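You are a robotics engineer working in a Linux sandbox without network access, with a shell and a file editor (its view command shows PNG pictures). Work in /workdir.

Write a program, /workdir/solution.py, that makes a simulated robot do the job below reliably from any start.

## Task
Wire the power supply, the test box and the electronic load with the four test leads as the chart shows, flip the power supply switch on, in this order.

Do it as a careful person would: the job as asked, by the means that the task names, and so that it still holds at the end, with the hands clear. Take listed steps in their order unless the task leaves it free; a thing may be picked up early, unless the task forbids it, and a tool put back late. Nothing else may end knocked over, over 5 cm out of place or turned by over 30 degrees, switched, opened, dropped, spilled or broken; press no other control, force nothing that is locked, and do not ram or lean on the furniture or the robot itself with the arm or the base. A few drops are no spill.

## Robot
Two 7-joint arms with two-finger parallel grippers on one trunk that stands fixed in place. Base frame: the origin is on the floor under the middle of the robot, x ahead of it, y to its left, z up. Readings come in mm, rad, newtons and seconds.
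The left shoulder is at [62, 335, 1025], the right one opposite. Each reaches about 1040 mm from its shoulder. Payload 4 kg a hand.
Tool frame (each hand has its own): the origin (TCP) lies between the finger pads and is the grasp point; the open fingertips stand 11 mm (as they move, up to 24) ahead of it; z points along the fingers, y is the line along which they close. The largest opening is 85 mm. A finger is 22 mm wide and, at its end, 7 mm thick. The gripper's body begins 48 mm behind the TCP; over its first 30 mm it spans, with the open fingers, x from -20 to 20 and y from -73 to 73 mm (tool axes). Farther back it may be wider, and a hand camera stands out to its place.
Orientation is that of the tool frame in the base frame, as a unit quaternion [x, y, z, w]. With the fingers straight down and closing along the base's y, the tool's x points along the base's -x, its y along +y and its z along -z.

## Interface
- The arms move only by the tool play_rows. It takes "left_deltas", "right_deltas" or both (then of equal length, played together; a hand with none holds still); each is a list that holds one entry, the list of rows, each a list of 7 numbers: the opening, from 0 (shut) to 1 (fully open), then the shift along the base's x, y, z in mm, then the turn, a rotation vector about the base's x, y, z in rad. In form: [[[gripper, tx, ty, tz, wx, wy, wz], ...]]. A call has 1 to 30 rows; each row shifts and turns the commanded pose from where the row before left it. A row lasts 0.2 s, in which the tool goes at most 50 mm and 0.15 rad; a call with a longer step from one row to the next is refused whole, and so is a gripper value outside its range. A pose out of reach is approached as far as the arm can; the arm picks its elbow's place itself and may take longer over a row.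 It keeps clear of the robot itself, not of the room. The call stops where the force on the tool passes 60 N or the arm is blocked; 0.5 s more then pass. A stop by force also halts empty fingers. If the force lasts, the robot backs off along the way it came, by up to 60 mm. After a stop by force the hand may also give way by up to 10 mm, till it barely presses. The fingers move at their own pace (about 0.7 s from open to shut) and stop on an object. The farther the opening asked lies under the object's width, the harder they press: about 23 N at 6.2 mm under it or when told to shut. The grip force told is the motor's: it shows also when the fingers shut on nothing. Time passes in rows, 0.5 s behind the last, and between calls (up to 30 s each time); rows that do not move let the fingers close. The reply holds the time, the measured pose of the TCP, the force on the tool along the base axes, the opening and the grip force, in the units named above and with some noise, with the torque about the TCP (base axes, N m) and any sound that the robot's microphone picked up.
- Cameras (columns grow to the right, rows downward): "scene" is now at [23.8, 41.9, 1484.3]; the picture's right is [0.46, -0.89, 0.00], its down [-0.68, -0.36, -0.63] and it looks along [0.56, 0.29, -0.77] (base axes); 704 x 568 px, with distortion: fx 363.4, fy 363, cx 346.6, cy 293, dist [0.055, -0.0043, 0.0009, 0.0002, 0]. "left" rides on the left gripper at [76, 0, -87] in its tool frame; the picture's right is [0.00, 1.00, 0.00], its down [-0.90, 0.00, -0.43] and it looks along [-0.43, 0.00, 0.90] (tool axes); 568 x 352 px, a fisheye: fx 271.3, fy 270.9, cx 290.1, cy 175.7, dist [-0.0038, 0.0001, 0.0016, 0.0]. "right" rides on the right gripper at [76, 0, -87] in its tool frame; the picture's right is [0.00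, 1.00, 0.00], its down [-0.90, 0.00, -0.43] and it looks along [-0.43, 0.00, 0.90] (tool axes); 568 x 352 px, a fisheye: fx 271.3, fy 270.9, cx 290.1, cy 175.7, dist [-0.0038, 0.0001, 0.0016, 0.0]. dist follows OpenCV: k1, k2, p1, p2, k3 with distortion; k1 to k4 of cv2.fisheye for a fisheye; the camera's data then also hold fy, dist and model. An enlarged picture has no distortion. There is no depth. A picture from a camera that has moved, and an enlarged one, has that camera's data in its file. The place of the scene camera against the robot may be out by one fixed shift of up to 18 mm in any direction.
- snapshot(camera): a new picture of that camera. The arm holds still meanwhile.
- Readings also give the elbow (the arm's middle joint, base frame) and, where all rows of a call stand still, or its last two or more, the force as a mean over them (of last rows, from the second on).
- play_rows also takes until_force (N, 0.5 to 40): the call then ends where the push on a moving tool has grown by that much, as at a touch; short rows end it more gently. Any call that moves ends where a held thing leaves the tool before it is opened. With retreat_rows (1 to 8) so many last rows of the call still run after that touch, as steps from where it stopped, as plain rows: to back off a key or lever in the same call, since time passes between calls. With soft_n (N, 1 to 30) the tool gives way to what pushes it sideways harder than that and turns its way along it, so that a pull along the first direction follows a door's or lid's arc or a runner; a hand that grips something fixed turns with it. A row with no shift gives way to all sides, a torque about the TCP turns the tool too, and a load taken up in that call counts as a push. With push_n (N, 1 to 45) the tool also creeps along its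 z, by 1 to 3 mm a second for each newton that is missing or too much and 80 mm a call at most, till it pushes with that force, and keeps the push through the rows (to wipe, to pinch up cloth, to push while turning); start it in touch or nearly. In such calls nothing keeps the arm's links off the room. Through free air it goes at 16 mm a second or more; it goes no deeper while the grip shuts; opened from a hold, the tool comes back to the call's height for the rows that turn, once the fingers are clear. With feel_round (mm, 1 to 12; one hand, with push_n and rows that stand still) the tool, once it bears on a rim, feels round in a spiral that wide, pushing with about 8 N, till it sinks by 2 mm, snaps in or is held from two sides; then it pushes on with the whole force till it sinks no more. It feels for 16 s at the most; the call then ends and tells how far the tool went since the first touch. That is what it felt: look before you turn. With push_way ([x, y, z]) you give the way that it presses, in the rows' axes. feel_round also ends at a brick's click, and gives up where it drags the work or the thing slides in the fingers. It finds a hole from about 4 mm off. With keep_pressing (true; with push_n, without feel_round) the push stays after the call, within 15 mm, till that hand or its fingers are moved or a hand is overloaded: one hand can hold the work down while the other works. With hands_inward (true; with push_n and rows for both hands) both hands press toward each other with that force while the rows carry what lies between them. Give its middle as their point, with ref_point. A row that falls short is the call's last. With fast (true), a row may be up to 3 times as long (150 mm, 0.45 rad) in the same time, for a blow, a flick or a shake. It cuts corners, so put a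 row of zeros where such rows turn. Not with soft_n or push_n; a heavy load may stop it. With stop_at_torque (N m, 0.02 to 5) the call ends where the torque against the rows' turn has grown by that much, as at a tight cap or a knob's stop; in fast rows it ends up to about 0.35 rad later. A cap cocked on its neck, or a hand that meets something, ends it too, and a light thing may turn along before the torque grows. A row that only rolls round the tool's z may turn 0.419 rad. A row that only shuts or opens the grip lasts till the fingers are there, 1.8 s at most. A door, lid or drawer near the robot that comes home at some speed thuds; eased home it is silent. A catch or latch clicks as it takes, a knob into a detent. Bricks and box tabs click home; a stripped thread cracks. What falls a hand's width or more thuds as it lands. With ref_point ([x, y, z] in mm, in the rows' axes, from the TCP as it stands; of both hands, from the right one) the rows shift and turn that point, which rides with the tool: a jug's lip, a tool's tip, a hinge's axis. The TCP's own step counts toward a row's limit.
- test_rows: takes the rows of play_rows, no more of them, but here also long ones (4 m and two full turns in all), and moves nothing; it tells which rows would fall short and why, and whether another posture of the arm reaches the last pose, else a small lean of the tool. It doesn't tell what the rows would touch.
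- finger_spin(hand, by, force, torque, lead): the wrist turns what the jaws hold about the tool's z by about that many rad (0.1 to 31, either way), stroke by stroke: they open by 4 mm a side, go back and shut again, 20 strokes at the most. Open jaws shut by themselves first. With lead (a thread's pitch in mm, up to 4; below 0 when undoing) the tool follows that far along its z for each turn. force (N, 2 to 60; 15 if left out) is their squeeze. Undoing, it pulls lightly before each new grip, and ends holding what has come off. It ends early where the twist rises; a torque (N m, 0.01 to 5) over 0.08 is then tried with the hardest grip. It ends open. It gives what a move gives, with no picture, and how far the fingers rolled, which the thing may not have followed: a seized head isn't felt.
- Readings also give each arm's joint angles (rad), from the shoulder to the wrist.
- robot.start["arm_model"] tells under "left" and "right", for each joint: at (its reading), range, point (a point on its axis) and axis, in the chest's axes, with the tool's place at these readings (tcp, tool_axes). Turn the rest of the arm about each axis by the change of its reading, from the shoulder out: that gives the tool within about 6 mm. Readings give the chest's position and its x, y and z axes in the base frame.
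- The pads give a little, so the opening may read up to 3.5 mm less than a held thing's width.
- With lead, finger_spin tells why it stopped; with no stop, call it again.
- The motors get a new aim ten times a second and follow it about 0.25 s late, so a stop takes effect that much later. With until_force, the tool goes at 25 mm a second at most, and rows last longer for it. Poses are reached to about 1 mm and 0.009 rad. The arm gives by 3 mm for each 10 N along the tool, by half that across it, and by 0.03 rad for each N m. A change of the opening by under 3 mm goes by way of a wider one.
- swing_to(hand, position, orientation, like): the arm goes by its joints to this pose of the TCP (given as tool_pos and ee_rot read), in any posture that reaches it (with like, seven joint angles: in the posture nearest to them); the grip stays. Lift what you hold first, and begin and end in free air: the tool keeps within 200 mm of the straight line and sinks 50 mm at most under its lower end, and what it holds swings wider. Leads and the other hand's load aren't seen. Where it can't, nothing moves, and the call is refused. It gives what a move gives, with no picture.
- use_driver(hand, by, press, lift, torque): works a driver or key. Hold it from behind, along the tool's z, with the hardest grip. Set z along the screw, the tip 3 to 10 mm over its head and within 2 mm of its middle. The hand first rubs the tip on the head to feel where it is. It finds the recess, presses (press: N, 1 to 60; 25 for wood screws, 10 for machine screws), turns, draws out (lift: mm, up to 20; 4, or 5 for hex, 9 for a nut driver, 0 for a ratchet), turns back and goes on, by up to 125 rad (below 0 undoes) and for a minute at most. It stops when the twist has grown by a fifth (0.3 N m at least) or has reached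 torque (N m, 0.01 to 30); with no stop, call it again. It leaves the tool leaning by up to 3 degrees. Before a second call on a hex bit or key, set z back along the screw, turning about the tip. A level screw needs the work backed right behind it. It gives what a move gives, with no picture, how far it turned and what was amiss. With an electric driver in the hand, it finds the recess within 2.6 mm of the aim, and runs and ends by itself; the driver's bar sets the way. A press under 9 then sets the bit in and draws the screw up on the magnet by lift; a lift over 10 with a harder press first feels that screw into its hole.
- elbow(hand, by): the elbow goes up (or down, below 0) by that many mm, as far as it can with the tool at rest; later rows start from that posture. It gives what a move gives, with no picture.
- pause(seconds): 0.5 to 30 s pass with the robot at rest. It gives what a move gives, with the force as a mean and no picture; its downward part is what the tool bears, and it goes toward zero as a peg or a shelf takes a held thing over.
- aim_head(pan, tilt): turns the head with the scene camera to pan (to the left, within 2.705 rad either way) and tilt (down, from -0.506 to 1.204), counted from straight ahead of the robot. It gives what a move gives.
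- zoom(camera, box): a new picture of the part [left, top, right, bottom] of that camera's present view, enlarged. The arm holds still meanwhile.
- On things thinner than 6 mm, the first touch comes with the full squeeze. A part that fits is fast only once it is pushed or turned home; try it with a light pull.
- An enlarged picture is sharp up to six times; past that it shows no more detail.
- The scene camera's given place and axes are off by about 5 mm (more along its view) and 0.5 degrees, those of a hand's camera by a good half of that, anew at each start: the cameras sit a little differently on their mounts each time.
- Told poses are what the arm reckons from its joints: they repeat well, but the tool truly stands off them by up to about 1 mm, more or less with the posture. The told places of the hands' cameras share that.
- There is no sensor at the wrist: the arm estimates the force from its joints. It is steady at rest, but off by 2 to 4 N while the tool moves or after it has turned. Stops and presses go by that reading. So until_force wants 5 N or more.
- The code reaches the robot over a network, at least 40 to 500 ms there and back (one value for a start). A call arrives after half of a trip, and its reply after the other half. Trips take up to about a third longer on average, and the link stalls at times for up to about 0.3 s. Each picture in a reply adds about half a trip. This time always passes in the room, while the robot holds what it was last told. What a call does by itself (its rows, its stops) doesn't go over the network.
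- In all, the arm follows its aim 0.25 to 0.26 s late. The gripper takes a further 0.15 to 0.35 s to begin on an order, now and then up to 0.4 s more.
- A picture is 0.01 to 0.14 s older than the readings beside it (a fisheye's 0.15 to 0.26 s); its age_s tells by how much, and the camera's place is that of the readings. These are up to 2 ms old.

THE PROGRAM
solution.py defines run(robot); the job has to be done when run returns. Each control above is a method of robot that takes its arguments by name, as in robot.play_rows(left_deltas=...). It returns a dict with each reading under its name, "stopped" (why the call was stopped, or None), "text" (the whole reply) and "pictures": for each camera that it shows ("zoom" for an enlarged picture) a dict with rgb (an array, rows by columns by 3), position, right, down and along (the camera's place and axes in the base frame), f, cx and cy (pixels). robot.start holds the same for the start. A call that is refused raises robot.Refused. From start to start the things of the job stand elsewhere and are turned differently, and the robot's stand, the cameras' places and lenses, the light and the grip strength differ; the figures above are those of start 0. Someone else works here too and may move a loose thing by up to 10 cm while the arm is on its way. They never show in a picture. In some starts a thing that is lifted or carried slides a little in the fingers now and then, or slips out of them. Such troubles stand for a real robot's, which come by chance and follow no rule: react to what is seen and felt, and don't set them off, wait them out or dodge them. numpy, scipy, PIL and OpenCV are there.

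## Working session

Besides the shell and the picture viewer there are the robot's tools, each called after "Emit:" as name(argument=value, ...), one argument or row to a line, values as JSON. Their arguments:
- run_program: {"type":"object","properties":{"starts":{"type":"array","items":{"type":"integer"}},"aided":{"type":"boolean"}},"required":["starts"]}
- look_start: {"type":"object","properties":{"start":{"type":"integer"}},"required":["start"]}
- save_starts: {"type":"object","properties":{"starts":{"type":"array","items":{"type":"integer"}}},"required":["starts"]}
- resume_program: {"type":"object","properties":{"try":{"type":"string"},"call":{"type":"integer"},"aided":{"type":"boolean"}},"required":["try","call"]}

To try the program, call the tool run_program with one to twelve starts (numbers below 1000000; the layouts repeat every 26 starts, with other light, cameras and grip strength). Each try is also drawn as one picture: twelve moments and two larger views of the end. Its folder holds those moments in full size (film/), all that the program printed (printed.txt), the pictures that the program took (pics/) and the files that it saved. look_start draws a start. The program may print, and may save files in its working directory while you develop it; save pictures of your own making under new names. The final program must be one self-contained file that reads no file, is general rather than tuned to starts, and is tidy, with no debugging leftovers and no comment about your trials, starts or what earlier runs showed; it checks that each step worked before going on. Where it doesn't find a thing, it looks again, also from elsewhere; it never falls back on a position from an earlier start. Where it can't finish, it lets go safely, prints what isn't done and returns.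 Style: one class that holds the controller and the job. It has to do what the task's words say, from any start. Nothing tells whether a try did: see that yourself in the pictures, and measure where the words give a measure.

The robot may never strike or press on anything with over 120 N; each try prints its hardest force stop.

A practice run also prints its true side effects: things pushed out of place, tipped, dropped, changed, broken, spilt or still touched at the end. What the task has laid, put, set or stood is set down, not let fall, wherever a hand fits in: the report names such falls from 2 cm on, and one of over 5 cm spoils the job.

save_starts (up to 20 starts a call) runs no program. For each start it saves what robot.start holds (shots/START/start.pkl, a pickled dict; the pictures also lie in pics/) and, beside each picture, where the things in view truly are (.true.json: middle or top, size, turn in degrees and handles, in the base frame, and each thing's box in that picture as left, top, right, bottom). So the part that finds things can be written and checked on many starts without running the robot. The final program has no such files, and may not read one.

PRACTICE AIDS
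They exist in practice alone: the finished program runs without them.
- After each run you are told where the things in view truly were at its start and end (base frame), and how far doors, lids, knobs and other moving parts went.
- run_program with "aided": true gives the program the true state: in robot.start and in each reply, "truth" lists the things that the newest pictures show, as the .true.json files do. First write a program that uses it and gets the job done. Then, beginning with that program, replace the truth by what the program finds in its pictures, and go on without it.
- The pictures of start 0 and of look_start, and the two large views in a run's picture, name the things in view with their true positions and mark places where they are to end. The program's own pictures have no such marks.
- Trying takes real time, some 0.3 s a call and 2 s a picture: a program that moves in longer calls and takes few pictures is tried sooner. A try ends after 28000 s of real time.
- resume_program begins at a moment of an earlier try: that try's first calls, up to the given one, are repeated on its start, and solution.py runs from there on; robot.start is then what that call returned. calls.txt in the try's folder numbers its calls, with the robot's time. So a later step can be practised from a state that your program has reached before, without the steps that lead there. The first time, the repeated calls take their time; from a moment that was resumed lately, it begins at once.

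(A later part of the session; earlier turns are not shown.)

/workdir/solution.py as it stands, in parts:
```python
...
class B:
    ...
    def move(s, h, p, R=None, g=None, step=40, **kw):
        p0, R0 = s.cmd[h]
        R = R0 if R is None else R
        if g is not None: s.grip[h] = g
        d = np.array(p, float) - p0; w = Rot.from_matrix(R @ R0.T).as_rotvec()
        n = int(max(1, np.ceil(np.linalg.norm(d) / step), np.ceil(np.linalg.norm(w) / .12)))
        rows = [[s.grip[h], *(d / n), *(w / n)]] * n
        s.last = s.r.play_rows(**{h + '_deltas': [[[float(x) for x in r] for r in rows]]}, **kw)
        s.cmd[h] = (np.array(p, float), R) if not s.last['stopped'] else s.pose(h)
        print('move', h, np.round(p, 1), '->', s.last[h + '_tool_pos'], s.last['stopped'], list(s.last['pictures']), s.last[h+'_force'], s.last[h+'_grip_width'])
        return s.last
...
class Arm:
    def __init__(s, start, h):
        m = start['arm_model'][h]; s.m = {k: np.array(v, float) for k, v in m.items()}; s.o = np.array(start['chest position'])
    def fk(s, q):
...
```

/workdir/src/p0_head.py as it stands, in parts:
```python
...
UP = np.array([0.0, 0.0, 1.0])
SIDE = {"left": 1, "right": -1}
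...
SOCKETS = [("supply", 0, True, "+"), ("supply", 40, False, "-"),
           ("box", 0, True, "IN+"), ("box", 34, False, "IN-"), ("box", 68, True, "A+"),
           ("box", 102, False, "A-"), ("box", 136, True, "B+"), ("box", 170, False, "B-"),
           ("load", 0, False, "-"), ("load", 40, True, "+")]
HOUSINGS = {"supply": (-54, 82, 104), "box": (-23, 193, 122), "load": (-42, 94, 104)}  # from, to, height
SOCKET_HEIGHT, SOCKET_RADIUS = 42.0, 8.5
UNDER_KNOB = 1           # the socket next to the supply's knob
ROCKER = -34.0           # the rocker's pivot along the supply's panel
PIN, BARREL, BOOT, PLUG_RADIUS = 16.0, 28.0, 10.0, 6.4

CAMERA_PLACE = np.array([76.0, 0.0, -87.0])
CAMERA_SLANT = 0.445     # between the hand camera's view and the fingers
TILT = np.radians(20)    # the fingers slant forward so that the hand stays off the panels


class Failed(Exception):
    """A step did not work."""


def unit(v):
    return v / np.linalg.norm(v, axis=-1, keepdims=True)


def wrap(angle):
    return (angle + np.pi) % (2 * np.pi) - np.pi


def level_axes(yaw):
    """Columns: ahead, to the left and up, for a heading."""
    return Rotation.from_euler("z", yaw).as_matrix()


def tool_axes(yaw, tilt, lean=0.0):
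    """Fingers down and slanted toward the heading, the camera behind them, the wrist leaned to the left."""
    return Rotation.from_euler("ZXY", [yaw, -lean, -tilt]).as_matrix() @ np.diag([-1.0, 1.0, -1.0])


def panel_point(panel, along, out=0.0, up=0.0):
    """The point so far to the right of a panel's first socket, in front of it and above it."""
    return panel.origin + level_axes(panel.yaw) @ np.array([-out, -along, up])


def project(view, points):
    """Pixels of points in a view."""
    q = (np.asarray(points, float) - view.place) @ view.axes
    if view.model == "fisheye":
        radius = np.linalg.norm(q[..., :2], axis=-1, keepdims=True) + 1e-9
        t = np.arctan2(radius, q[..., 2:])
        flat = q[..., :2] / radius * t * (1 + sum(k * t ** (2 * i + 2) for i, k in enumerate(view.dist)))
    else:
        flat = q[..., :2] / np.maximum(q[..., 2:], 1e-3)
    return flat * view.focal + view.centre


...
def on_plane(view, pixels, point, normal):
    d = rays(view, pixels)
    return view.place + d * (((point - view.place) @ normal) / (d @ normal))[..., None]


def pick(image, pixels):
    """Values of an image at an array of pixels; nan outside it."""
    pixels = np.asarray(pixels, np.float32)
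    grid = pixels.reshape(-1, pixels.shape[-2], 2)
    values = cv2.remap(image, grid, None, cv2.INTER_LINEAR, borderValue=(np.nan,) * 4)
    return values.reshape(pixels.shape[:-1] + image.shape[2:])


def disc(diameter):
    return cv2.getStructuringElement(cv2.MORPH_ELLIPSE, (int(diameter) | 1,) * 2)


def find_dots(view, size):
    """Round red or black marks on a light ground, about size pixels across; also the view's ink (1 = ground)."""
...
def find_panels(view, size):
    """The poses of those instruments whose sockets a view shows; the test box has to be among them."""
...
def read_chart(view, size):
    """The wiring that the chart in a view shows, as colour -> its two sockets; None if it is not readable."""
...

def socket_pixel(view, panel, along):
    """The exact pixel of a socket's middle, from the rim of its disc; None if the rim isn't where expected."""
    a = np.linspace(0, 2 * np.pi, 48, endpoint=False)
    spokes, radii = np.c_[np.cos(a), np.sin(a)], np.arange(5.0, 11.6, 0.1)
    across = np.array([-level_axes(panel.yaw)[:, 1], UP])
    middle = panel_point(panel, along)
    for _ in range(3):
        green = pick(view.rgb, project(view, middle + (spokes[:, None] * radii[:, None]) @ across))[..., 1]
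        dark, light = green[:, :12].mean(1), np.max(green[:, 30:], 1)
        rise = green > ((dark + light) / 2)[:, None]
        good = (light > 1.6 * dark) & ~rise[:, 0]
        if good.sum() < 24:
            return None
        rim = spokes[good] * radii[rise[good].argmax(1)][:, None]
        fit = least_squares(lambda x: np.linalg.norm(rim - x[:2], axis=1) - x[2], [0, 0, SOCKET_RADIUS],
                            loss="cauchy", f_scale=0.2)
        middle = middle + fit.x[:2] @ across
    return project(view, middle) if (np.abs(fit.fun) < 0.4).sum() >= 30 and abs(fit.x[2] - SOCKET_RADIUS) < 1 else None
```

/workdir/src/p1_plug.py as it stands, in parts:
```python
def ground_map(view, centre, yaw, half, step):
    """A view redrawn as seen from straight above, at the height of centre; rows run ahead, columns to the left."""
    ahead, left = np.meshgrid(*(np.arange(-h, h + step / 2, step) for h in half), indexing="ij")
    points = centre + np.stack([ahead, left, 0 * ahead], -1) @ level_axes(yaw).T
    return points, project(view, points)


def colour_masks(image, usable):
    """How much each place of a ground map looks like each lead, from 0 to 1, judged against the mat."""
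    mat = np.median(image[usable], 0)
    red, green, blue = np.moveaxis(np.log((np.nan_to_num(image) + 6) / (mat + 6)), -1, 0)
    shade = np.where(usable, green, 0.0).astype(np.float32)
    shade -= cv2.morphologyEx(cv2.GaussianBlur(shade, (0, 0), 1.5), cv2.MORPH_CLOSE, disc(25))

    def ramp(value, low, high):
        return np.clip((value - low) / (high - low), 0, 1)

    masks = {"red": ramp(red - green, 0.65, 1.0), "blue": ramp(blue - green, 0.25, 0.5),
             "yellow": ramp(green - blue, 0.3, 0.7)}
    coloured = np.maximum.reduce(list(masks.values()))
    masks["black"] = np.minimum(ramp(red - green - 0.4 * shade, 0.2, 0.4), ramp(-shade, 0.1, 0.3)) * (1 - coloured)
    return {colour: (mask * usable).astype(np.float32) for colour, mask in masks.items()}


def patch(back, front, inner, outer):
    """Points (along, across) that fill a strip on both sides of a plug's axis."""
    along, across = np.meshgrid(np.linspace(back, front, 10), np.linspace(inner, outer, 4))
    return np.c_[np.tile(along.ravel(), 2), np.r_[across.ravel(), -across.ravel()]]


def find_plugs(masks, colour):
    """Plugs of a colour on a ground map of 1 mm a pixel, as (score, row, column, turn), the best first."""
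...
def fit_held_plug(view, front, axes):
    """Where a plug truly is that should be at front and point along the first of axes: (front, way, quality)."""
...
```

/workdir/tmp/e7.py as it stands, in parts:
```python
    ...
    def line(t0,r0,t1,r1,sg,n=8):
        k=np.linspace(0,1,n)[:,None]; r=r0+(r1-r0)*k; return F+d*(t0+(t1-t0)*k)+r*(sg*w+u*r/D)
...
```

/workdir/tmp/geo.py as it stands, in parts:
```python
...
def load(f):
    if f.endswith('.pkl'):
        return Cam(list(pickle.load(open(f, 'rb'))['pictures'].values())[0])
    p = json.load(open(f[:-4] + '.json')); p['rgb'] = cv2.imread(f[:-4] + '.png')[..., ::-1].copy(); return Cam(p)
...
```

```bash
cd /workdir && cut -c1-230 runs/007_start3/printed.txt | head -50; sed -n '/^def run/,$p' runs/007_start3/solution.py | cut -c1-220; cut -c1-230 runs/006_start3/printed.txt | head -40;
```

```text
move left [611.  160.  802.2] -> [604.0, 160.3, 801.1] None [] [-15.3, 3.9, 3.9] 12.7
[]
    [-15.2, 4.0, 3.8] [604.1, 160.3, 801.0] []
move left [613.  160.  802.2] -> [604.4, 160.4, 800.7] None [] [-16.8, 4.1, 4.8] 12.7
[]
    [-16.3, 4.2, 4.9] [604.5, 160.4, 800.6] []
move left [615.  160.  802.2] -> [605.5, 160.4, 800.5] None [] [-18.9, 5.5, 5.5] 12.7
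[]
    [-17.9, 5.4, 5.2] [605.7, 160.4, 800.5] []
move left [617.  160.  802.2] -> [609.6, 160.4, 800.5] None [] [-15.1, 4.0, 3.4] 12.7
['heard: snap']
    [-15.0, 3.9, 4.3] [609.9, 160.4, 800.5] []
move left [619.  160.  802.2] -> [610.0, 160.5, 800.6] None [] [-17.1, 3.2, 5.8] 12.7
[]
    [-16.8, 3.2, 5.6] [610.0, 160.5, 800.6] []
move left [621.  160.  802.2] -> [610.6, 160.4, 800.7] None [] [-19.5, 4.1, 7.6] 12.7
[]
    [-19.7, 4.1, 7.9] [610.7, 160.4, 800.7] []
move left [623.  160.  802.2] -> [612.0, 160.4, 800.1] None [] [-21.2, 4.1, 8.1] 12.7
[]
    [-21.1, 4.1, 7.7] [612.0, 160.4, 800.1] []
move left [625.  160.  802.2] -> [612.1, 160.4, 800.2] None [] [-22.8, 4.2, 7.6] 12.7
[]
    [-22.8, 4.2, 7.5] [612.1, 160.4, 800.2] []
move left [627.  160.  802.2] -> [613.4, 160.6, 800.3] None [] [-25.7, 4.1, 7.3] 12.7
[]
    [-25.1, 4.3, 6.8] [613.5, 160.6, 800.3] []
[{'name': 'red plug', 'centre': [586.0, 203.0, 747.0], 'size': [13.0, 13.0, 54.0], 'yaw': -106.0, 'tilt': 90, 'foot_top_z': [739.0, 754.0]}, {'name': 'red plug', 'centre': [620.0, 161.0, 781.0], 'size': [13.0, 13.0, 54.0], 'yaw': 
move left [624.  160.  802.2] -> [613.4, 160.6, 800.2] None [] [-19.8, 3.6, 5.1] 12.7
[]
move left [621.  160.  802.2] -> [613.3, 160.6, 800.1] None [] [-14.5, 3.3, 3.5] 12.7
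[]
move left [618.  160.  802.2] -> [613.2, 160.6, 800.0] None [] [-9.1, 2.6, 1.5] 12.7
[]
move left [615.  160.  802.2] -> [613.1, 160.6, 799.9] None [] [-3.2, 2.4, -0.9] 12.7
[]
move left [612.  160.  802.2] -> [612.9, 160.6, 799.9] None [] [0.3, 2.0, -3.0] 12.7
[]
move left [609.  160.  802.2] -> [612.9, 160.8, 800.1] None [] [5.9, 2.0, -5.3] 12.7
[]
move left [606.  160.  802.2] -> [610.6, 160.7, 800.4] None [] [7.9, 0.4, -6.1] 12.7
[]
move left [603.  160.  802.2] -> [604.0, 160.7, 800.8] None [] [4.0, 1.9, -4.6] 12.7
[]
move left [600.  160.  802.2] -> [600.4, 160.7, 800.4] None [] [2.5, 3.3, -1.5] 12.7
['heard: pop']
move left [597.  160.  802.2] -> [597.5, 160.0, 801.5] None [] [1.8, 0.1, -1.4] 12.7
[]
move left [594.  160.  802.2] -> [594.3, 159.4, 801.5] None [] [2.1, 0.2, -0.3] 12.7
[]
def run(robot):
    b = B(robot); b.last = robot.pause(seconds=.5); b.grip['left'] = 0
    p, R = b.pose('left'); p = np.array([609, 160, 802.2]); b.cmd['left'] = (p, R)
    for k in range(1, 10):
        r = b.move('left', p + [2 * k, 0, 0], R); print(extra(r))
        r = robot.pause(seconds=.5); print('   ', r['left_force'], r['left_tool_pos'], extra(r))
        if r['left_force'][0] < -36: break
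    b.keep('a6', robot.zoom(camera='left', box=[230, 140, 350, 260]))
    t = robot.zoom(camera='right', box=[290, 210, 390, 310])['truth']
    print([x for x in t if x['name'] in ('red plug', 'test box')])
    p = b.cmd['left'][0]
    for k in range(1, 15):
        r = b.move('left', p - [3 * k, 0, 0], R); print(extra(r))
    b.keep('a7', robot.zoom(camera='left', box=[230, 140, 350, 260]))
    t = robot.zoom(camera='right', box=[290, 210, 390, 310])['truth']
    print([x for x in t if x['name'] in ('red plug', 'test box')])
move right [ 450 -200 1000] -> [450.2, -199.9, 999.7] None [] [0.7, -1.4, 0.2] 85.3
move right [520 -20 900] -> [519.9, -20.5, 900.3] None [] [1.0, -0.6, 0.6] 85.3
move right [560   0 830] -> [560.0, -0.9, 830.3] None [] [-0.7, -0.8, 0.9] 85.3
move left [551.4 145.9 866.7] -> [551.7, 145.4, 865.9] None [] [1.0, 1.7, 0.0] 29.9
move left [551.4 145.9 778.7] -> [551.9, 145.5, 778.7] None [] [0.4, 0.3, 1.0] 29.9
move left [551.4 145.9 766.7] -> [552.0, 146.0, 766.8] None [] [0.4, -0.4, 1.0] 29.9
move left [551.4 145.9 766.7] -> [552.0, 146.3, 766.7] None [] [0.5, -0.2, 1.2] 12.7
move left [551.4 145.9 802.7] -> [551.3, 146.0, 802.5] None [] [0.0, -0.6, 0.3] 12.7
move left [571.  160.  802.2] -> [571.2, 159.8, 802.9] None [] [-0.1, -0.3, -1.2] 12.7
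[{'name': 'red plug', 'centre': [586.0, 202.0, 746.0], 'size': [13.0, 13.0, 54.0], 'yaw': -105.0, 'tilt': 90, 'foot_top_z': [739.0, 754.0]}, {'name': 'red plug', 'centre': [582.0, 160.0, 782.0], 'size': [13.0, 13.0, 54.0], 'yaw': 
move left [588.  160.  802.2] -> [588.8, 160.5, 801.8] None [] [0.1, -0.9, 0.1] 12.7
move left [591.  160.  802.2] -> [591.5, 159.3, 801.5] None [] [-1.4, -0.7, 0.1] 12.7
    [-1.2, -0.7, 0.2] [591.5, 159.3, 801.8] head pan, tilt: [0.105, 0.908]
move left [593.  160.  802.2] -> [593.3, 160.1, 801.7] None [] [-1.4, -0.4, 0.5] 12.7
    [-1.4, 0.2, 0.0] [593.2, 160.0, 801.8] head pan, tilt: [0.105, 0.908]
move left [595.  160.  802.2] -> [595.4, 160.5, 801.9] None [] [-2.1, 0.8, 0.9] 12.7
    [-0.7, 1.4, 0.6] [595.4, 160.4, 801.9] head pan, tilt: [0.105, 0.908]
move left [597.  160.  802.2] -> [596.4, 160.5, 801.8] None [] [-3.0, 3.3, 2.2] 12.7
    [-3.1, 3.1, 2.0] [596.4, 160.5, 801.8] head pan, tilt: [0.105, 0.908]
move left [599.  160.  802.2] -> [597.6, 160.3, 801.5] None [] [-4.2, 3.7, 2.9] 12.7
    [-4.2, 3.4, 2.4] [597.6, 160.3, 801.4] head pan, tilt: [0.105, 0.908]
move left [601.  160.  802.2] -> [600.1, 160.4, 801.4] None [] [-3.9, 3.3, 1.8] 12.7
    [-3.3, 3.2, 1.5] [600.2, 160.4, 801.2] head pan, tilt: [0.105, 0.908]
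move left [603.  160.  802.2] -> [601.1, 160.6, 801.4] None [] [-4.4, 3.4, 1.4] 12.7
    [-4.6, 3.3, 1.2] [601.1, 160.6, 801.4] head pan, tilt: [0.105, 0.908]
move left [605.  160.  802.2] -> [602.0, 160.5, 801.6] None [] [-6.2, 3.4, 2.0] 12.7
    [-6.1, 3.3, 2.0] [602.0, 160.5, 801.5] head pan, tilt: [0.105, 0.908]
move left [607.  160.  802.2] -> [602.5, 160.5, 801.2] None [] [-9.3, 3.9, 2.6] 12.7
    [-9.4, 3.9, 3.1] [602.6, 160.4, 801.2] head pan, tilt: [0.105, 0.908]
move left [609.  160.  802.2] -> [603.4, 160.3, 800.9] None [] [-13.0, 3.7, 3.3] 12.7
    [-12.8, 3.6, 3.2] [603.4, 160.3, 800.9] head pan, tilt: [0.105, 0.908]
[{'name': 'red plug', 'centre': [586.0, 202.0, 747.0], 'size': [13.0, 13.0, 54.0], 'yaw': -105.0, 'tilt': 90, 'foot_top_z': [739.0, 754.0]}, {'name': 'red plug', 'centre': [614.0, 160.0, 781.0], 'size': [13.0, 13.0, 54.0], 'yaw': 
```

```bash
cd /workdir && cp solution.py tmp/exp_solution.py && python3 - <<'EOF'
import re
s=open('src/p0_head.py').read()
s=s.replace('''CAMERA_PLACE = np.array([76.0, 0.0, -87.0])
CAMERA_SLANT = 0.445     # between the hand camera's view and the fingers
TILT = np.radians(20)    # the fingers slant forward so that the hand stays off the panels
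''','''TILT = np.radians(20)    # the fingers slant forward so that the hand stays off the panels
HOLD = np.array([23.0, 0.0, -20.2])  # from the TCP to a held plug's front: ahead, to the left, up
FULL_OPENING, NARROW_OPENING = 85.0, 22.0
FINGER_EDGE = 0.1        # a hand camera sees the gripper beyond this slope below its middle
GIVE = 0.55              # of the arm, in mm for each newton along a plug
STANDOFF = PIN + 24      # from a panel to a held plug's front, for aiming
''')
s=s.replace('''def project(view, points):''','''def make_view(picture):
    u, _, vt = np.linalg.svd(np.array([picture[k] for k in ("right", "down", "along")], float).T)
    return SimpleNamespace(rgb=np.asarray(picture["rgb"], np.float32), place=np.array(picture["position"], float),
                           axes=u @ vt, focal=np.array([picture["f"], picture.get("fy", picture["f"])]),
                           centre=np.array([picture["cx"], picture["cy"]]), model=picture.get("model"),
                           dist=np.array(picture.get("dist", []), float))


def remounted(view, error):
    """A view with its camera shifted and turned, in its own axes, by the error of its mount."""
    return SimpleNamespace(**{**vars(view), "place": view.place + view.axes @ error[:3],
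                              "axes": view.axes @ Rotation.from_rotvec(error[3:]).as_matrix()})


def scale_at(view, point):
    """Pixels for each mm, at a point in a view."""
    offset = point - view.place
    return view.focal[0] / (np.linalg.norm(offset) if view.model == "fisheye" else offset @ view.axes[:, 2])


def project(view, points):''')
i=s.index('def socket_pixel')
s=s[:i]+'''def socket_pixel(view, middle, yaw, share):
    """The exact pixel of a socket near middle, from its disc's rim; None unless that share of the rim is seen."""
    a = np.linspace(0, 2 * np.pi, 60, endpoint=False)
    spokes, radii = np.c_[np.cos(a), np.sin(a)], np.arange(5.0, 11.6, 0.1)
    across = np.array([-level_axes(yaw)[:, 1], UP])
    for _ in range(3):
        green = pick(view.rgb, project(view, middle + (spokes[:, None] * radii[:, None]) @ across))[..., 1]
        dark, light = green[:, :12].mean(1), np.max(green[:, 30:], 1)
        rise = green > ((dark + light) / 2)[:, None]
        good = (light > 1.6 * dark) & (light > 0.6 * np.nanmax([0, *light])) & ~rise[:, 0]
        if good.mean() < 0.6 * share:
            return None
        rim = spokes[good] * radii[rise[good].argmax(1)][:, None]
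        fit = least_squares(lambda x: np.r_[np.linalg.norm(rim - x[:2], axis=1) - x[2], x[2] - SOCKET_RADIUS],
                            [0, 0, SOCKET_RADIUS], loss="cauchy", f_scale=0.2)
        middle = middle + fit.x[:2] @ across
    if (np.abs(fit.fun) < 0.4).sum() < share * len(a) or abs(fit.x[2] - SOCKET_RADIUS) > 1:
        return None
    return project(view, middle)


def socket_point(panels, socket, out=0.0, up=0.0):
    return panel_point(panels[SOCKETS[socket][0]], SOCKETS[socket][1], out, up)


def sight_sockets(view, panels):
    """Socket -> its exact pixel, for those sockets that a view shows near their expected places."""
    middle = on_plane(view, np.array(view.rgb.shape[1::-1]) / 2, panels["box"].origin, UP)
    size = 2 * SOCKET_RADIUS * scale_at(view, middle)
    dots, pixels = find_dots(view, size)[0], {}
    for socket, (instrument, _, red, _) in enumerate(SOCKETS):
        expected = socket_point(panels, socket)
        for dot in dots:
            if dot.red == red and np.linalg.norm(dot.pixel - project(view, expected)) < 0.9 * size:
                near = on_plane(view, dot.pixel, expected, view.axes[:, 2])
                pixel = socket_pixel(view, near, panels[instrument].yaw, 0.6)
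                if pixel is not None:
                    pixels[socket] = pixel
    return pixels


def calibrate(sightings, panels, mount):
    """The panels' poses and the mount's error that fit (view, socket, pixel) sightings best, and the misfit."""
    names = list(panels)

    def poses(x):
        return {name: SimpleNamespace(origin=panels[name].origin * [1, 1, 0] + [*(x[7:9] + p[:2]), x[6]],
                                      yaw=panels[name].yaw + p[2]) for name, p in zip(names, x[9:].reshape(-1, 3))}

    def misfits(x):
        points = [socket_point(poses(x), socket) for _, socket, _ in sightings]
        return np.ravel([(project(remounted(view, x[:6]), point) - pixel) / scale_at(view, point)
                         for (view, _, pixel), point in zip(sightings, points)])

    guess = np.r_[mount, panels["box"].origin[2], np.zeros(2 + 3 * len(names))]
    doubt = np.r_[[4] * 3, [0.008] * 3, [30] * 3, [5, 5, 0.015] * len(names)]
    x = least_squares(lambda x: np.r_[misfits(x) / 0.3, (x - guess) / doubt], guess, loss="soft_l1", x_scale=doubt).x
    return poses(x), x[:6], np.sqrt(np.mean(misfits(x) ** 2))

'''
open('src/p0_head.py','w').write(s)

s=open('src/p1_plug.py').read()
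s=s.replace('''    coloured = np.maximum.reduce(list(masks.values()))
''','''    coloured = cv2.dilate(np.maximum.reduce(list(masks.values())), disc(5))
''')
open('src/p1_plug.py','w').write(s)
EOF
cat > src/p2_job.py <<'EOF'


def hand_points(opening):
    """Points on the outside of the gripper, in the tool's axes."""
    slices = [(22, 11, opening / 2 + 7), (-14, 11, opening / 2 + 14), (-30, 18, opening / 2 + 35), (-50, 20, 68),
              (-78, 20, 68), (-100, 40, 40)]
    return np.array([[i * x, j * y, z] for z, x, y in slices for i in (-1, 1) for j in (-1, 0, 1)])


def clear_of(panels, points, margin):
    """Whether all points stay out of the instruments' housings."""
    for name, panel in panels.items():
        deep, left, up = ((points - panel.origin) @ level_axes(panel.yaw)).T
        first, last, height = HOUSINGS[name]
        beside = (first - margin < -left) & (-left < last + margin)
        if np.any(beside & (deep > -margin) & (up < height - SOCKET_HEIGHT + margin)):
            return False
    return True


def plan_moves(plugs, sockets, panels):
    """Pairs (plug, socket) in the order in which the fewest cables come to lie over plugs that are still loose."""
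    def cost(plug, socket, others):
        mouth, bend = socket_point(panels, socket, out=70)[:2], (plug.front - 170 * plug.way)[:2]
        cable = np.linspace(mouth, bend, 30)
        gaps = [np.linalg.norm(cable - (p.front - 14 * p.way)[:2], axis=1).min() for p in others]
        return sum(np.exp(-(gap / 35) ** 2) for gap in gaps) + np.linalg.norm(plug.front[:2] - mouth) / 2000

    def best(plugs, sockets):
        choices = []
        for plug, socket in itertools.product(plugs, sockets):
            if plug.colour == sockets[socket]:
                others = [p for p in plugs if p is not plug]
                later, moves = best(others, {s: c for s, c in sockets.items() if s != socket})
                choices.append((cost(plug, socket, others) + later + plug.crowding / (1 + len(moves)) ** -1 / 4,
                                [(plug, socket)] + moves))
        return min(choices, key=lambda choice: choice[0], default=(0, []))

    return best(plugs, sockets)[1]


class WiringJob:
    """Controls the robot and does the job, with one hand at a time."""

    def __init__(self, robot):
        self.robot = robot
        self.now = robot.start
        self.hand = "left"
        self.openings = {hand: self.now[hand + "_grip_width"] for hand in SIDE}
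        self.cameras = {name: make_view(picture) for name, picture in robot.start["pictures"].items()}
        for hand in SIDE:
            position, axes = self.pose(hand)
            camera = self.cameras[hand]
            camera.place, camera.axes = (camera.place - position) @ axes, axes.T @ camera.axes
        self.mounts = {name: np.zeros(6) for name in self.cameras}
        self.surveys = {}
        self.panels, self.wiring = {}, {}
        self.heading = self.now["head pan, tilt"][0]
        self.seated = set()
        self.last_seen = {}
        self.switched = False

    # Readings and motion

    def pose(self, hand=None):
        hand = hand or self.hand
        return np.array(self.now[hand + "_tool_pos"]), Rotation.from_quat(self.now[hand + "_ee_rot"]).as_matrix()

    def force(self):
        return np.array(self.now[self.hand + "_force"])

    def width(self):
        return self.now[self.hand + "_grip_width"]

    def heard(self, *sounds):
        lines = [line for line in self.now["text"].splitlines() if line.startswith("heard")]
        return any(sound in line for line in lines for sound in sounds)

    def step(self, shift, turn=np.zeros(3), pace=40.0, **options):
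        """Shifts and turns the hand's aim evenly; tells whether the move ran to its end."""
        count = int(np.ceil(max(np.linalg.norm(shift) / pace, np.linalg.norm(turn) / 0.12, 1e-3)))
        grip = min(self.openings[self.hand] / FULL_OPENING, 1.0)
        rows = [[grip, *(np.r_[shift, turn] / count).tolist()]] * count + [[grip] + [0.0] * 6]
        for first in range(0, len(rows), 30):
            self.now = self.robot.play_rows(**{self.hand + "_deltas": [rows[first:first + 30]]}, **options)
            if self.now["stopped"]:
                return False
        return True

    def reach(self, position, axes=None, **options):
        here, turned = self.pose()
        turn = np.zeros(3) if axes is None else Rotation.from_matrix(axes @ turned.T).as_rotvec()
        return self.step(position - here, turn, **options)

    def move(self, position, axes=None, **options):
        """Takes the hand to a pose through free air."""
        for _ in range(2):
            if not self.reach(position, axes, **options):
                raise Failed(f"the {self.hand} arm was stopped: {self.now['stopped']}")
            here, turned = self.pose()
            askew = 0 if axes is None else Rotation.from_matrix(axes @ turned.T).magnitude()
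            if np.linalg.norm(here - position) < 3 and askew < 0.03:
                return
        raise Failed(f"the {self.hand} hand cannot get to {np.round(position)}")

    def grip(self, opening):
        """Opens or shuts the fingers and waits for them."""
        self.openings[self.hand] = opening
        self.now = self.robot.play_rows(**{self.hand + "_deltas": [[[opening / FULL_OPENING] + [0.0] * 6] * 5]})

    def rise(self, height):
        """Lifts the hand straight up to at least that height over the sockets."""
        lack = self.panels["box"].origin[2] + height - self.pose()[0][2]
        if lack > 2:
            self.step(lack * UP, pace=30)

    def shoulder(self, hand):
        return np.array(self.now["chest position"]) + self.robot.start["arm_model"][hand]["point"][1]

    def park(self):
        """Takes the hand up and aside, out of the other hand's way and the head's view."""
        if self.panels:
            self.rise(130)
        place = self.shoulder(self.hand) + level_axes(self.heading + SIDE[self.hand] * 0.26) @ [340, 0, 10]
        self.reach(place, tool_axes(self.heading, TILT) if self.hand in self.surveys else None, pace=45)

    def flip_wrist(self):
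        """Swings the parked arm into the posture in which the hand can turn a quarter turn either way."""
        mirrored = [-1.2, 0.5, -1.4, 2.0, -2.4, -0.85, -0.6]
        self.now = self.robot.swing_to(hand=self.hand, position=self.pose()[0].tolist(), like=mirrored,
                                       orientation=Rotation.from_matrix(tool_axes(self.heading, TILT)).as_quat().tolist())

    # Pictures

    def zoom(self, camera, pixel, half):
        """An enlarged view of so many pixels around a pixel."""
        size = np.array(self.cameras[camera].rgb.shape[1::-1])
        half = np.minimum(half, size.min() / 2)
        pixel = np.clip(pixel, half, size - half)
        reply = self.robot.zoom(camera=camera, box=[int(v) for v in np.r_[pixel - half, pixel + half]])
        return make_view(reply["pictures"]["zoom"])

    def look(self, point, half, raw=False):
        """The hand camera's enlarged view of so many mm around a point."""
        position, axes = self.pose()
        camera = self.cameras[self.hand]
        camera = SimpleNamespace(**{**vars(camera), "place": position + axes @ camera.place, "axes": axes @ camera.axes})
        camera = remounted(camera, self.mounts[self.hand])
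        view = self.zoom(self.hand, project(camera, point), half * scale_at(camera, point))
        return view if raw else remounted(view, self.mounts[self.hand])

    def face(self, point, distance, yaw, tilt, slope=-0.16):
        """Takes the hand's camera to that distance from a point, with the point clear of the fingers."""
        axes, camera = tool_axes(yaw, tilt), self.cameras[self.hand]
        self.rise(70)
        self.move(point - axes @ (camera.place + distance * camera.axes @ unit(np.array([0, slope, 1]))), axes)

    # Finding the instruments and reading the chart

    def find_bench(self):
        """Finds the instruments and reads the chart with the head's camera."""
        pan, tilt = self.now["head pan, tilt"]
        for turn, nod in ((0, 0), (0, -0.25), (0.4, 0), (-0.4, 0), (0.9, -0.1), (-0.9, -0.1)):
            if turn or nod:
                self.now = self.robot.aim_head(pan=pan + turn, tilt=tilt + nod)
            scene = make_view(self.robot.snapshot(camera="scene")["pictures"]["scene"])
            if not self.panels:
                self.find_instruments(scene)
            if self.panels and not self.wiring:
                self.find_wiring(scene)
            if self.wiring:
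                self.heading = self.panels["box"].yaw
                return
        raise Failed("the chart cannot be read" if self.panels else "the instruments are not to be seen")

    def find_instruments(self, scene):
        half = 0.42 * scene.focal[0]
        for offset in ((0, 0), (-1, 0), (1, 0), (0, -1), (0, 1)):
            view = self.zoom("scene", scene.centre + half * np.array(offset), half)
            panels = find_panels(view, 2 * SOCKET_RADIUS * view.focal[0] / 950)
            if panels:
                middle = panel_point(panels["box"], 85)
                view = self.zoom("scene", project(scene, middle), 260 * scale_at(scene, middle))
                panels = {**panels, **find_panels(view, 2 * SOCKET_RADIUS * scale_at(view, middle))}
            if len(panels) == len(HOUSINGS):
                self.panels = panels
                return

    def find_wiring(self, scene):
        middle = panel_point(self.panels["box"], 85, out=-200, up=210)
        for half in (240, 320):
            view = self.zoom("scene", project(scene, middle), half * scale_at(scene, middle))
            for diameter in (17, 13, 22):
                self.wiring = read_chart(view, diameter * scale_at(view, middle))
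                if self.wiring:
                    return

    def survey(self, instrument):
        """Calibrates the hand's camera on the sockets of an instrument and the test box, and measures these."""
        self.face(panel_point(self.panels["box"], 85), 290, self.heading, TILT)
        view = remounted(make_view(self.robot.snapshot(camera=self.hand)["pictures"][self.hand]), self.mounts[self.hand])
        found = find_panels(view, 2 * SOCKET_RADIUS * scale_at(view, panel_point(self.panels["box"], 85)))
        offset = found["box"].origin - self.panels["box"].origin if found else 0
        panels = {name: SimpleNamespace(origin=p.origin + offset, yaw=p.yaw) for name, p in self.panels.items()}
        for name, panel in found.items():
            if np.linalg.norm(panel.origin - panels[name].origin) > 8:
                panels[name] = panel
        near = [socket_point(panels, s) for s, socket in enumerate(SOCKETS) if socket[0] == instrument]
        middle = (np.mean(near, 0) + panel_point(panels["box"], 85)) / 2
        sightings = []
        for number, (yaw, tilt) in enumerate(np.radians([(0, 8), (35, 22), (0, 33), (-35, 22), (-15, 15), (15, 28)])):
            self.face(middle, 245, self.heading + yaw, tilt)
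            view = self.look(middle, 135, raw=True)
            pixels = sight_sockets(remounted(view, self.mounts[self.hand]), panels)
            sightings += [(view, socket, pixel) for socket, pixel in pixels.items()]
            counts = [sum(SOCKETS[s][0] == name for _, s, _ in sightings) for name in (instrument, "box")]
            if number >= 3 and min(counts) >= 3:
                panels, mount, misfit = calibrate(sightings, panels, np.zeros(6))
                if misfit < 0.8:
                    self.panels = self.surveys[self.hand] = panels
                    self.mounts[self.hand] = mount
                    return
        raise Failed(f"the sockets of the {instrument} and the test box cannot be measured")

    def take_over(self, instrument):
        """Makes the hand that is nearest to an instrument the working one."""
        hand = min(SIDE, key=lambda h: np.linalg.norm(self.shoulder(h) - self.panels[instrument].origin))
        if hand != self.hand:
            self.park()
            self.hand = hand
        if hand not in self.surveys:
            self.flip_wrist()
        self.panels = self.surveys.get(hand, self.panels)

    # Finding and picking up plugs

    def on_table(self, point):
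        """The point's place at the height of a lying plug's axis."""
        return np.r_[point[:2], self.panels["box"].origin[2] - SOCKET_HEIGHT + PLUG_RADIUS]

    def see_plugs(self, centre, yaw, half, colours):
        """The loose plugs of these colours that the hand's camera sees on the table around centre."""
        view = self.look(centre, 1.05 * half)
        points, pixels = ground_map(view, centre, yaw, (half, half), 1.0)
        image = pick(cv2.GaussianBlur(view.rgb, (0, 0), 0.35 * scale_at(view, centre)), pixels)
        usable = np.isfinite(image[..., 0]) & (pixels[..., 1] < view.centre[1] + FINGER_EDGE * view.focal[1])
        for name, panel in self.panels.items():
            deep, left, _ = np.moveaxis((points - panel.origin) @ level_axes(panel.yaw), -1, 0)
            usable &= (deep < -3) | (-left < HOUSINGS[name][0] - 25) | (-left > HOUSINGS[name][1] + 25)
        for socket in self.seated:
            ends = project(view, [socket_point(self.panels, socket, out) for out in (0, BARREL)])
            for spot in np.linspace(*on_plane(view, ends, centre, UP), 6):
                usable &= np.linalg.norm(points - spot, axis=-1) > 11
        masks = colour_masks(image, usable)
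        anything = np.maximum.reduce(list(masks.values()))
        plugs = []
        for colour in colours:
            for score, row, column, turn in find_plugs(masks, colour):
                frame = level_axes(turn)[:2, :2].T
                outline = (patch(-BARREL - 5, 5, 0, 8) @ frame + [row, column])[:, ::-1]
                if np.nan_to_num(pick(usable.astype(np.float32), outline)).mean() < 0.9:
                    continue
                fingers = (patch(-28, -2, 9, 20) @ frame + [row, column])[:, ::-1]
                front = centre + level_axes(yaw) @ [row - half, column - half, 0]
                plugs.append(SimpleNamespace(colour=colour, score=score, front=front, yaw=yaw + turn,
                                             way=level_axes(yaw + turn)[:, 0],
                                             crowding=min(1.0, 12 * np.nanmean(pick(anything, fingers)))))
        return plugs

    def find_loose_plugs(self, sockets):
        """Looks down on the table, from several places if need be, for the plugs that these sockets lack."""
        wanted = list(sockets.values())
        home = np.mean([socket_point(self.panels, s, out=130) for s in sockets], 0)
        known = [p.front - 14 * p.way for colour in set(wanted) for p in self.last_seen.get(colour, [])]
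        places = [np.mean(known, 0)] if known else []
        places += [home + level_axes(self.heading) @ [ahead, left, 0] for ahead, left in
                   ((0, 0), (0, -170), (0, 170), (-130, 0), (-130, -170), (-130, 170))]
        plugs = []
        for place in places:
            centre = self.on_table(place)
            try:
                self.face(centre, 360, self.heading, 0.0, slope=-0.26)
            except Failed:
                continue
            for plug in self.see_plugs(centre, self.heading, 165, set(wanted)):
                if all(np.linalg.norm(plug.front - 14 * plug.way - p.front + 14 * p.way) > 10 for p in plugs):
                    plugs.append(plug)
            best = {colour: sorted((p for p in plugs if p.colour == colour), key=lambda p: -p.score)[:wanted.count(colour)]
                    for colour in wanted}
            self.last_seen.update(best)
            if sum(map(len, best.values())) == len(wanted):
                break
        return [plug for colour in set(wanted) for plug in self.last_seen.get(colour, [])]

    def pick_up(self, plug):
        """Grips a lying plug by its barrel, after a close look at it, and lifts it."""
        self.openings[self.hand] = NARROW_OPENING
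        above = plug.front - level_axes(plug.yaw) @ HOLD + 70 * UP
        self.move(above + 30 * UP, tool_axes(plug.yaw, TILT))
        self.move(above)
        seen = self.see_plugs(plug.front - 14 * plug.way, plug.yaw, 50, [plug.colour])
        seen = [p for p in seen if np.linalg.norm(p.front - plug.front) < 15]
        if not seen:
            raise Failed(f"the {plug.colour} plug is no longer where it was")
        plug = seen[0]
        place, axes = plug.front - level_axes(plug.yaw) @ HOLD, tool_axes(plug.yaw, TILT)
        if not clear_of(self.panels, place + hand_points(NARROW_OPENING) @ axes.T, 2):
            raise Failed(f"the {plug.colour} plug lies too near an instrument")
        self.move(place + 18 * UP, axes, pace=25)
        if not self.reach(place, pace=4, until_force=8) and self.pose()[0][2] > place[2] + 4:
            raise Failed(f"something lies in the way of the {plug.colour} plug")
        self.grip(0.0)
        if abs(self.width() - 2 * PLUG_RADIUS) > 1.2:
            raise Failed(f"the fingers did not get the {plug.colour} plug alone")
        self.move(place + (SOCKET_HEIGHT + 5) * UP, pace=15)

    def let_go(self):
        """Sets down whatever the fingers hold and takes the hand off."""
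        position, axes = self.pose()
        if self.openings[self.hand] == 0 and self.width() > 2:
            self.reach(self.on_table(position) - HOLD[2] * UP + UP, pace=5, until_force=6)
        if self.openings[self.hand] == 0:
            self.grip(NARROW_OPENING)
        self.step(-45 * axes[:, 2], pace=15)

    # Plugging in

    def check_hold(self):
        if abs(self.width() - 2 * PLUG_RADIUS) > 1.5:
            raise Failed("the plug slipped out of the fingers")

    def place_plug(self, held, front, yaw, lean, **options):
        """Brings a plug, held at that pose in the tool's axes, to a place, level and pointing along yaw."""
        axes = tool_axes(yaw, TILT, lean)
        _, left, up = held.way @ axes.T @ level_axes(yaw)
        fix = Rotation.from_euler("zy", [-left, np.clip(up, -0.2, 0.12)]).as_matrix()
        axes = level_axes(yaw) @ fix @ level_axes(yaw).T @ axes
        self.move(front - axes @ held.front, axes, **options)
        self.check_hold()

    def see_held_plug(self, held):
        """A view of the held plug, and its pose in the tool's axes as seen there."""
        position, axes = self.pose()
        front = position + axes @ held.front
        view = self.look(front, 34)
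        front, way, quality = fit_held_plug(view, position + axes @ (HOLD @ tool_axes(0, TILT)), axes @ tool_axes(0, TILT).T)
        return view, SimpleNamespace(front=(front - position) @ axes, way=way @ axes, quality=quality)

    def plug_in(self, socket):
        """Carries the held plug to a socket, finds the hole and pushes the plug home."""
        yaw = self.panels[SOCKETS[socket][0]].yaw
        ahead, left, _ = level_axes(yaw).T
        lean = np.radians(14) if socket == UNDER_KNOB else 0.0
        target, plane = socket_point(self.panels, socket), UP
        held = SimpleNamespace(front=HOLD @ tool_axes(0, TILT), way=tool_axes(0, TILT)[0])
        position, axes = self.pose()
        front = position + axes @ held.front
        if abs((front - target) @ left) > 12:
            self.move(position - ahead * max(0.0, (front - target) @ ahead + 85), pace=25)
            self.place_plug(held, target - 85 * ahead + 12 * UP, yaw, lean, pace=25)
        for sideways, upward in ((0, 0), (0, 0), (0, 1.5), (0, -1.5), (1.5, 0), (-1.5, 0)):
            self.place_plug(held, target - STANDOFF * ahead, yaw, lean, pace=15)
            view, held = self.see_held_plug(held)
            slip = tool_axes(0, TILT) @ held.front - HOLD
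            if held.quality < 0.45 or slip[0] < -3.5 or abs((tool_axes(0, TILT) @ held.way)[2]) > 0.25:
                raise Failed("the plug sits badly in the fingers")
            pixel = socket_pixel(view, target, yaw, 0.25)
            if pixel is not None:
                target = on_plane(view, pixel, target, plane)
            self.place_plug(held, target - (PIN + 4) * ahead + sideways * left + upward * UP, yaw, lean, pace=10)
            self.step(ahead * 19, pace=2, until_force=7)
            position, axes = self.pose()
            gap = (target - position - axes @ held.front) @ ahead
            if gap < PIN - 5:
                return self.push_home(target, ahead, held)
            target, plane = target - (gap - PIN) * ahead, ahead
            self.step(-12 * ahead, pace=8)
        raise Failed("the plug does not find its socket")

    def push_home(self, target, ahead, held):
        """Pushes a plug that has entered its socket till it snaps in, and lets go of it."""
        snapped = self.heard("snap")
        for push in [4.0] + [2.0] * 8:
            position, axes = self.pose()
            if snapped or -self.force() @ ahead > 26 or (position + axes @ held.front - target) @ ahead > 2:
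                break
            self.step(push * ahead)
            snapped = self.heard("snap")
        self.step(ahead * GIVE * min(0.0, self.force() @ ahead))
        self.grip(NARROW_OPENING - 1)
        self.step(-45 * self.pose()[1][:, 2], pace=15)
        if not snapped:
            raise Failed("the plug did not snap home")

    def wire(self, instrument):
        """Plugs in both ends of the leads that join an instrument to the test box."""
        leads = {c: ends for c, ends in self.wiring.items() if any(SOCKETS[e][0] == instrument for e in ends)}
        self.take_over(instrument)
        self.survey(instrument)
        for _ in range(14):
            sockets = {s: colour for colour, ends in leads.items() for s in ends if s not in self.seated}
            if not sockets:
                return
            moves = plan_moves(self.find_loose_plugs(sockets), sockets, self.panels)
            if not moves:
                raise Failed(f"no loose {' or '.join(set(sockets.values()))} plug is to be seen")
            plug, socket = moves[0]
            try:
                self.pick_up(plug)
                self.plug_in(socket)
                self.seated.add(socket)
                self.last_seen[plug.colour] = [p for p in self.last_seen[plug.colour] if p is not plug]
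            except Failed as failure:
                print(f"Trying again: {failure}.")
                self.let_go()
        raise Failed(f"the {instrument} could not be wired")

    # Switching on

    def switch_on(self):
        self.take_over("supply")
        panel = self.panels["supply"]
        ahead, axes = level_axes(panel.yaw)[:, 0], tool_axes(panel.yaw, TILT + 0.1)
        self.face(panel_point(panel, ROCKER), 200, panel.yaw, TILT + 0.1)
        self.grip(0.0)
        self.look(panel_point(panel, ROCKER + 20, up=15), 60)
        corner = axes @ [-11, 0, 24]
        self.move(panel_point(panel, ROCKER + 7, out=25) - corner, axes, pace=25)
        self.step(24 * ahead, pace=2, until_force=8)
        self.step(-25 * ahead, pace=12)
        self.face(panel_point(panel, ROCKER), 200, panel.yaw, TILT + 0.1)
        self.look(panel_point(panel, ROCKER + 20, up=15), 60)
        self.switched = True

    def run(self):
        try:
            for self.hand in SIDE:
                self.park()
            self.find_bench()
            for instrument in ("supply", "load"):
                self.wire(instrument)
            self.switch_on()
        except (Failed, self.robot.Refused) as failure:
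            print(f"Not done: {failure}.")
            self.let_go()
        self.park()


def run(robot):
    WiringJob(robot).run()
EOF
cat > src/dev.py <<'EOF'


# ---- practice only ----
import pickle, time, traceback
np.set_printoptions(precision=1, suppress=True, linewidth=200)
LOG = open("log.txt", "w")
def log(*a):
    print(*a, file=LOG, flush=True)
class Proxy:
    def __init__(s, robot):
        s.r = robot; s.start = robot.start; s.Refused = robot.Refused; s.n = 0; s.truth = robot.start.get("truth", []); s.t = 0; s.all = {}
    def __getattr__(s, name):
        def call(**k):
            rep = getattr(s.r, name)(**k); s.n += 1
            if rep.get("truth") is not None and name in ("zoom", "snapshot"):
                s.truth = rep["truth"]
                for t in s.truth: s.all[t["name"]] = t
            s.t = rep.get("time", s.t)
            extra = [l for l in rep["text"].splitlines() if l.startswith("heard")]
            if rep.get("stopped") or extra: log("   #%d" % s.n, name, rep.get("stopped"), extra)
            return rep
        return call
def true_plugs(P, colour=None):
    out = []
    for t in P.truth:
        if t["name"].endswith(" plug") and (colour is None or t["name"].startswith(colour)):
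            a = np.radians(t["yaw"] + 90); out.append((np.array(t["centre"]) + 11 * np.array([np.cos(a), np.sin(a), 0]), a, t))
    return out
_calibrate, _sight, _spix = calibrate, sight_sockets, socket_pixel
def calibrate(s, p, m):
    r = _calibrate(s, p, m); log("calib n", len(s), "mount", r[1][:3], np.degrees(r[1][3:]).round(2), "misfit %.2f" % r[2]); return r
def sight_sockets(v, p):
    r = _sight(v, p); log("  sighted", list(r)); return r
class Dev(WiringJob):
    def tag(s): return "[#%d t%.0f %s]" % (s.robot.n, s.robot.t, s.hand)
    def show_panels(s):
        for n, name, first, deep in (("supply", "power supply", 14, 70), ("box", "test box", 85, 75), ("load", "electronic load", 26, 70)):
            t = s.robot.all.get(name); p = s.panels[n]; e = ""
            if t:
                a = np.radians(t["yaw"] + 90); o = np.array([*t["centre"][:2], 782]) + level_axes(a) @ [-deep, first, 0]
                e = ("err", (p.origin - o) @ level_axes(a), round(np.degrees(wrap(p.yaw - a)), 1))
            log("   ", n, p.origin, round(np.degrees(p.yaw), 1), *e)
    def find_bench(s):
        super().find_bench(); log(s.tag(), "bench", s.wiring); s.show_panels()
    def flip_wrist(s):
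        super().flip_wrist(); log(s.tag(), "flipped", np.array(s.now[s.hand + "_joint angles"]))
    def survey(s, i):
        super().survey(i); log(s.tag(), "survey", i); s.show_panels()
    def see_plugs(s, centre, yaw, half, colours):
        r = super().see_plugs(centre, yaw, half, colours)
        pickle.dump(dict(centre=centre, yaw=yaw, half=half, colours=colours, mount=s.mounts[s.hand], panels=s.panels, seated=set(s.seated), truth=s.robot.truth), open("see_%03d.pkl" % s.robot.n, "wb"))
        log(s.tag(), "see", centre, half)
        for p in r:
            T = true_plugs(s.robot, p.colour); e = ""
            if T:
                f, a, t = min(T, key=lambda x: np.linalg.norm(x[0] - p.front)); e = ("err", (p.front - f) @ level_axes(a), round(np.degrees(wrap(p.yaw - a))))
            log("     ", p.colour, "%.2f" % p.score, p.front, round(np.degrees(p.yaw)), "crowd %.2f" % p.crowding, *e)
        return r
    def pick_up(s, plug):
        log(s.tag(), "PICK", plug.colour, plug.front); super().pick_up(plug)
    def grip(s, o):
        super().grip(o); log(s.tag(), "grip", o, "->", s.width(), s.now[s.hand + "_grasp_force"], s.pose()[0], s.force())
    def see_held_plug(s, held):
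        v, h = super().see_held_plug(held); pos, ax = s.pose(); f = pos + ax @ h.front; e = ""
        pickle.dump(dict(mount=s.mounts[s.hand], pos=pos, axes=ax, panels=s.panels, truth=s.robot.truth, socket=s.cur), open("held_%03d.pkl" % s.robot.n, "wb"))
        T = true_plugs(s.robot)
        if T:
            tf, a, t = min(T, key=lambda x: np.linalg.norm(x[0] - f)); e = ("err", (f - tf) @ level_axes(a), "tilt", t["tilt"])
        w = tool_axes(0, TILT) @ h.way
        log(s.tag(), "held slip", tool_axes(0, TILT) @ h.front - HOLD, "yaw,pitch", np.degrees(w[1:]), "q %.2f" % h.quality, *e)
        return v, h
    def plug_in(s, socket):
        global socket_pixel
        def sp(v, m, y, sh):
            r = _spix(v, m, y, sh); log("      socket", None if r is None else (on_plane(v, r, m, level_axes(y)[:, 0]) - m) @ level_axes(y)); return r
        s.cur = socket; log(s.tag(), "PLUG_IN", socket); socket_pixel = sp
        try: super().plug_in(socket)
        finally: socket_pixel = _spix
        log(s.tag(), "SEATED", socket)
    def push_home(s, target, ahead, held):
        s.watch = (target, ahead, held); pos, ax = s.pose(); log(s.tag(), "entered gap %.1f" % ((target - pos - ax @ held.front) @ ahead), s.force())
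        try: super().push_home(target, ahead, held)
        finally: s.watch = None
    watch = None
    def step(s, *a, **k):
        r = super().step(*a, **k)
        if s.watch:
            target, ahead, held = s.watch; pos, ax = s.pose(); log("      gap %.1f" % ((target - pos - ax @ held.front) @ ahead), s.force())
        elif "until_force" in k: log("      guarded", r, s.pose()[0], s.force())
        return r
_print = print
def print(*a, **k):
    _print(*a, **k)
    if "file" not in k: _print(*a, file=LOG, flush=True)
def run(robot):
    P = Proxy(robot); job = Dev(P); t = time.time()
    try: job.run()
    except Exception: traceback.print_exc(file=LOG); LOG.flush(); raise
    print("end", job.tag(), sorted(job.seated), "real %.0f" % (time.time() - t))
EOF
cat > build.sh <<'EOF'
#!/bin/sh
cd /workdir
if [ "$1" = dev ]; then cat src/p*.py src/dev.py > solution.py; else cat src/p*.py > solution.py; fi
python3 -m py_compile solution.py && wc -l solution.py
EOF
chmod +x build.sh; ./build.sh dev; python3 - <<'EOF'
import pickle
st=pickle.load(open('/workdir/shots/3/start.pkl','rb'))
print(st['arm_model']['left']['point'][:3], st['arm_model']['right']['point'][:3])
EOF
```

```text
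980 solution.py
[[60.0, 330.0, -128.4], [63.1, 334.4, 0.0], [99.3, 316.4, 206.6]] [[60.0, -330.0, -128.4], [60.3, -335.4, 0.0], [180.0, -335.6, 173.1]]
```

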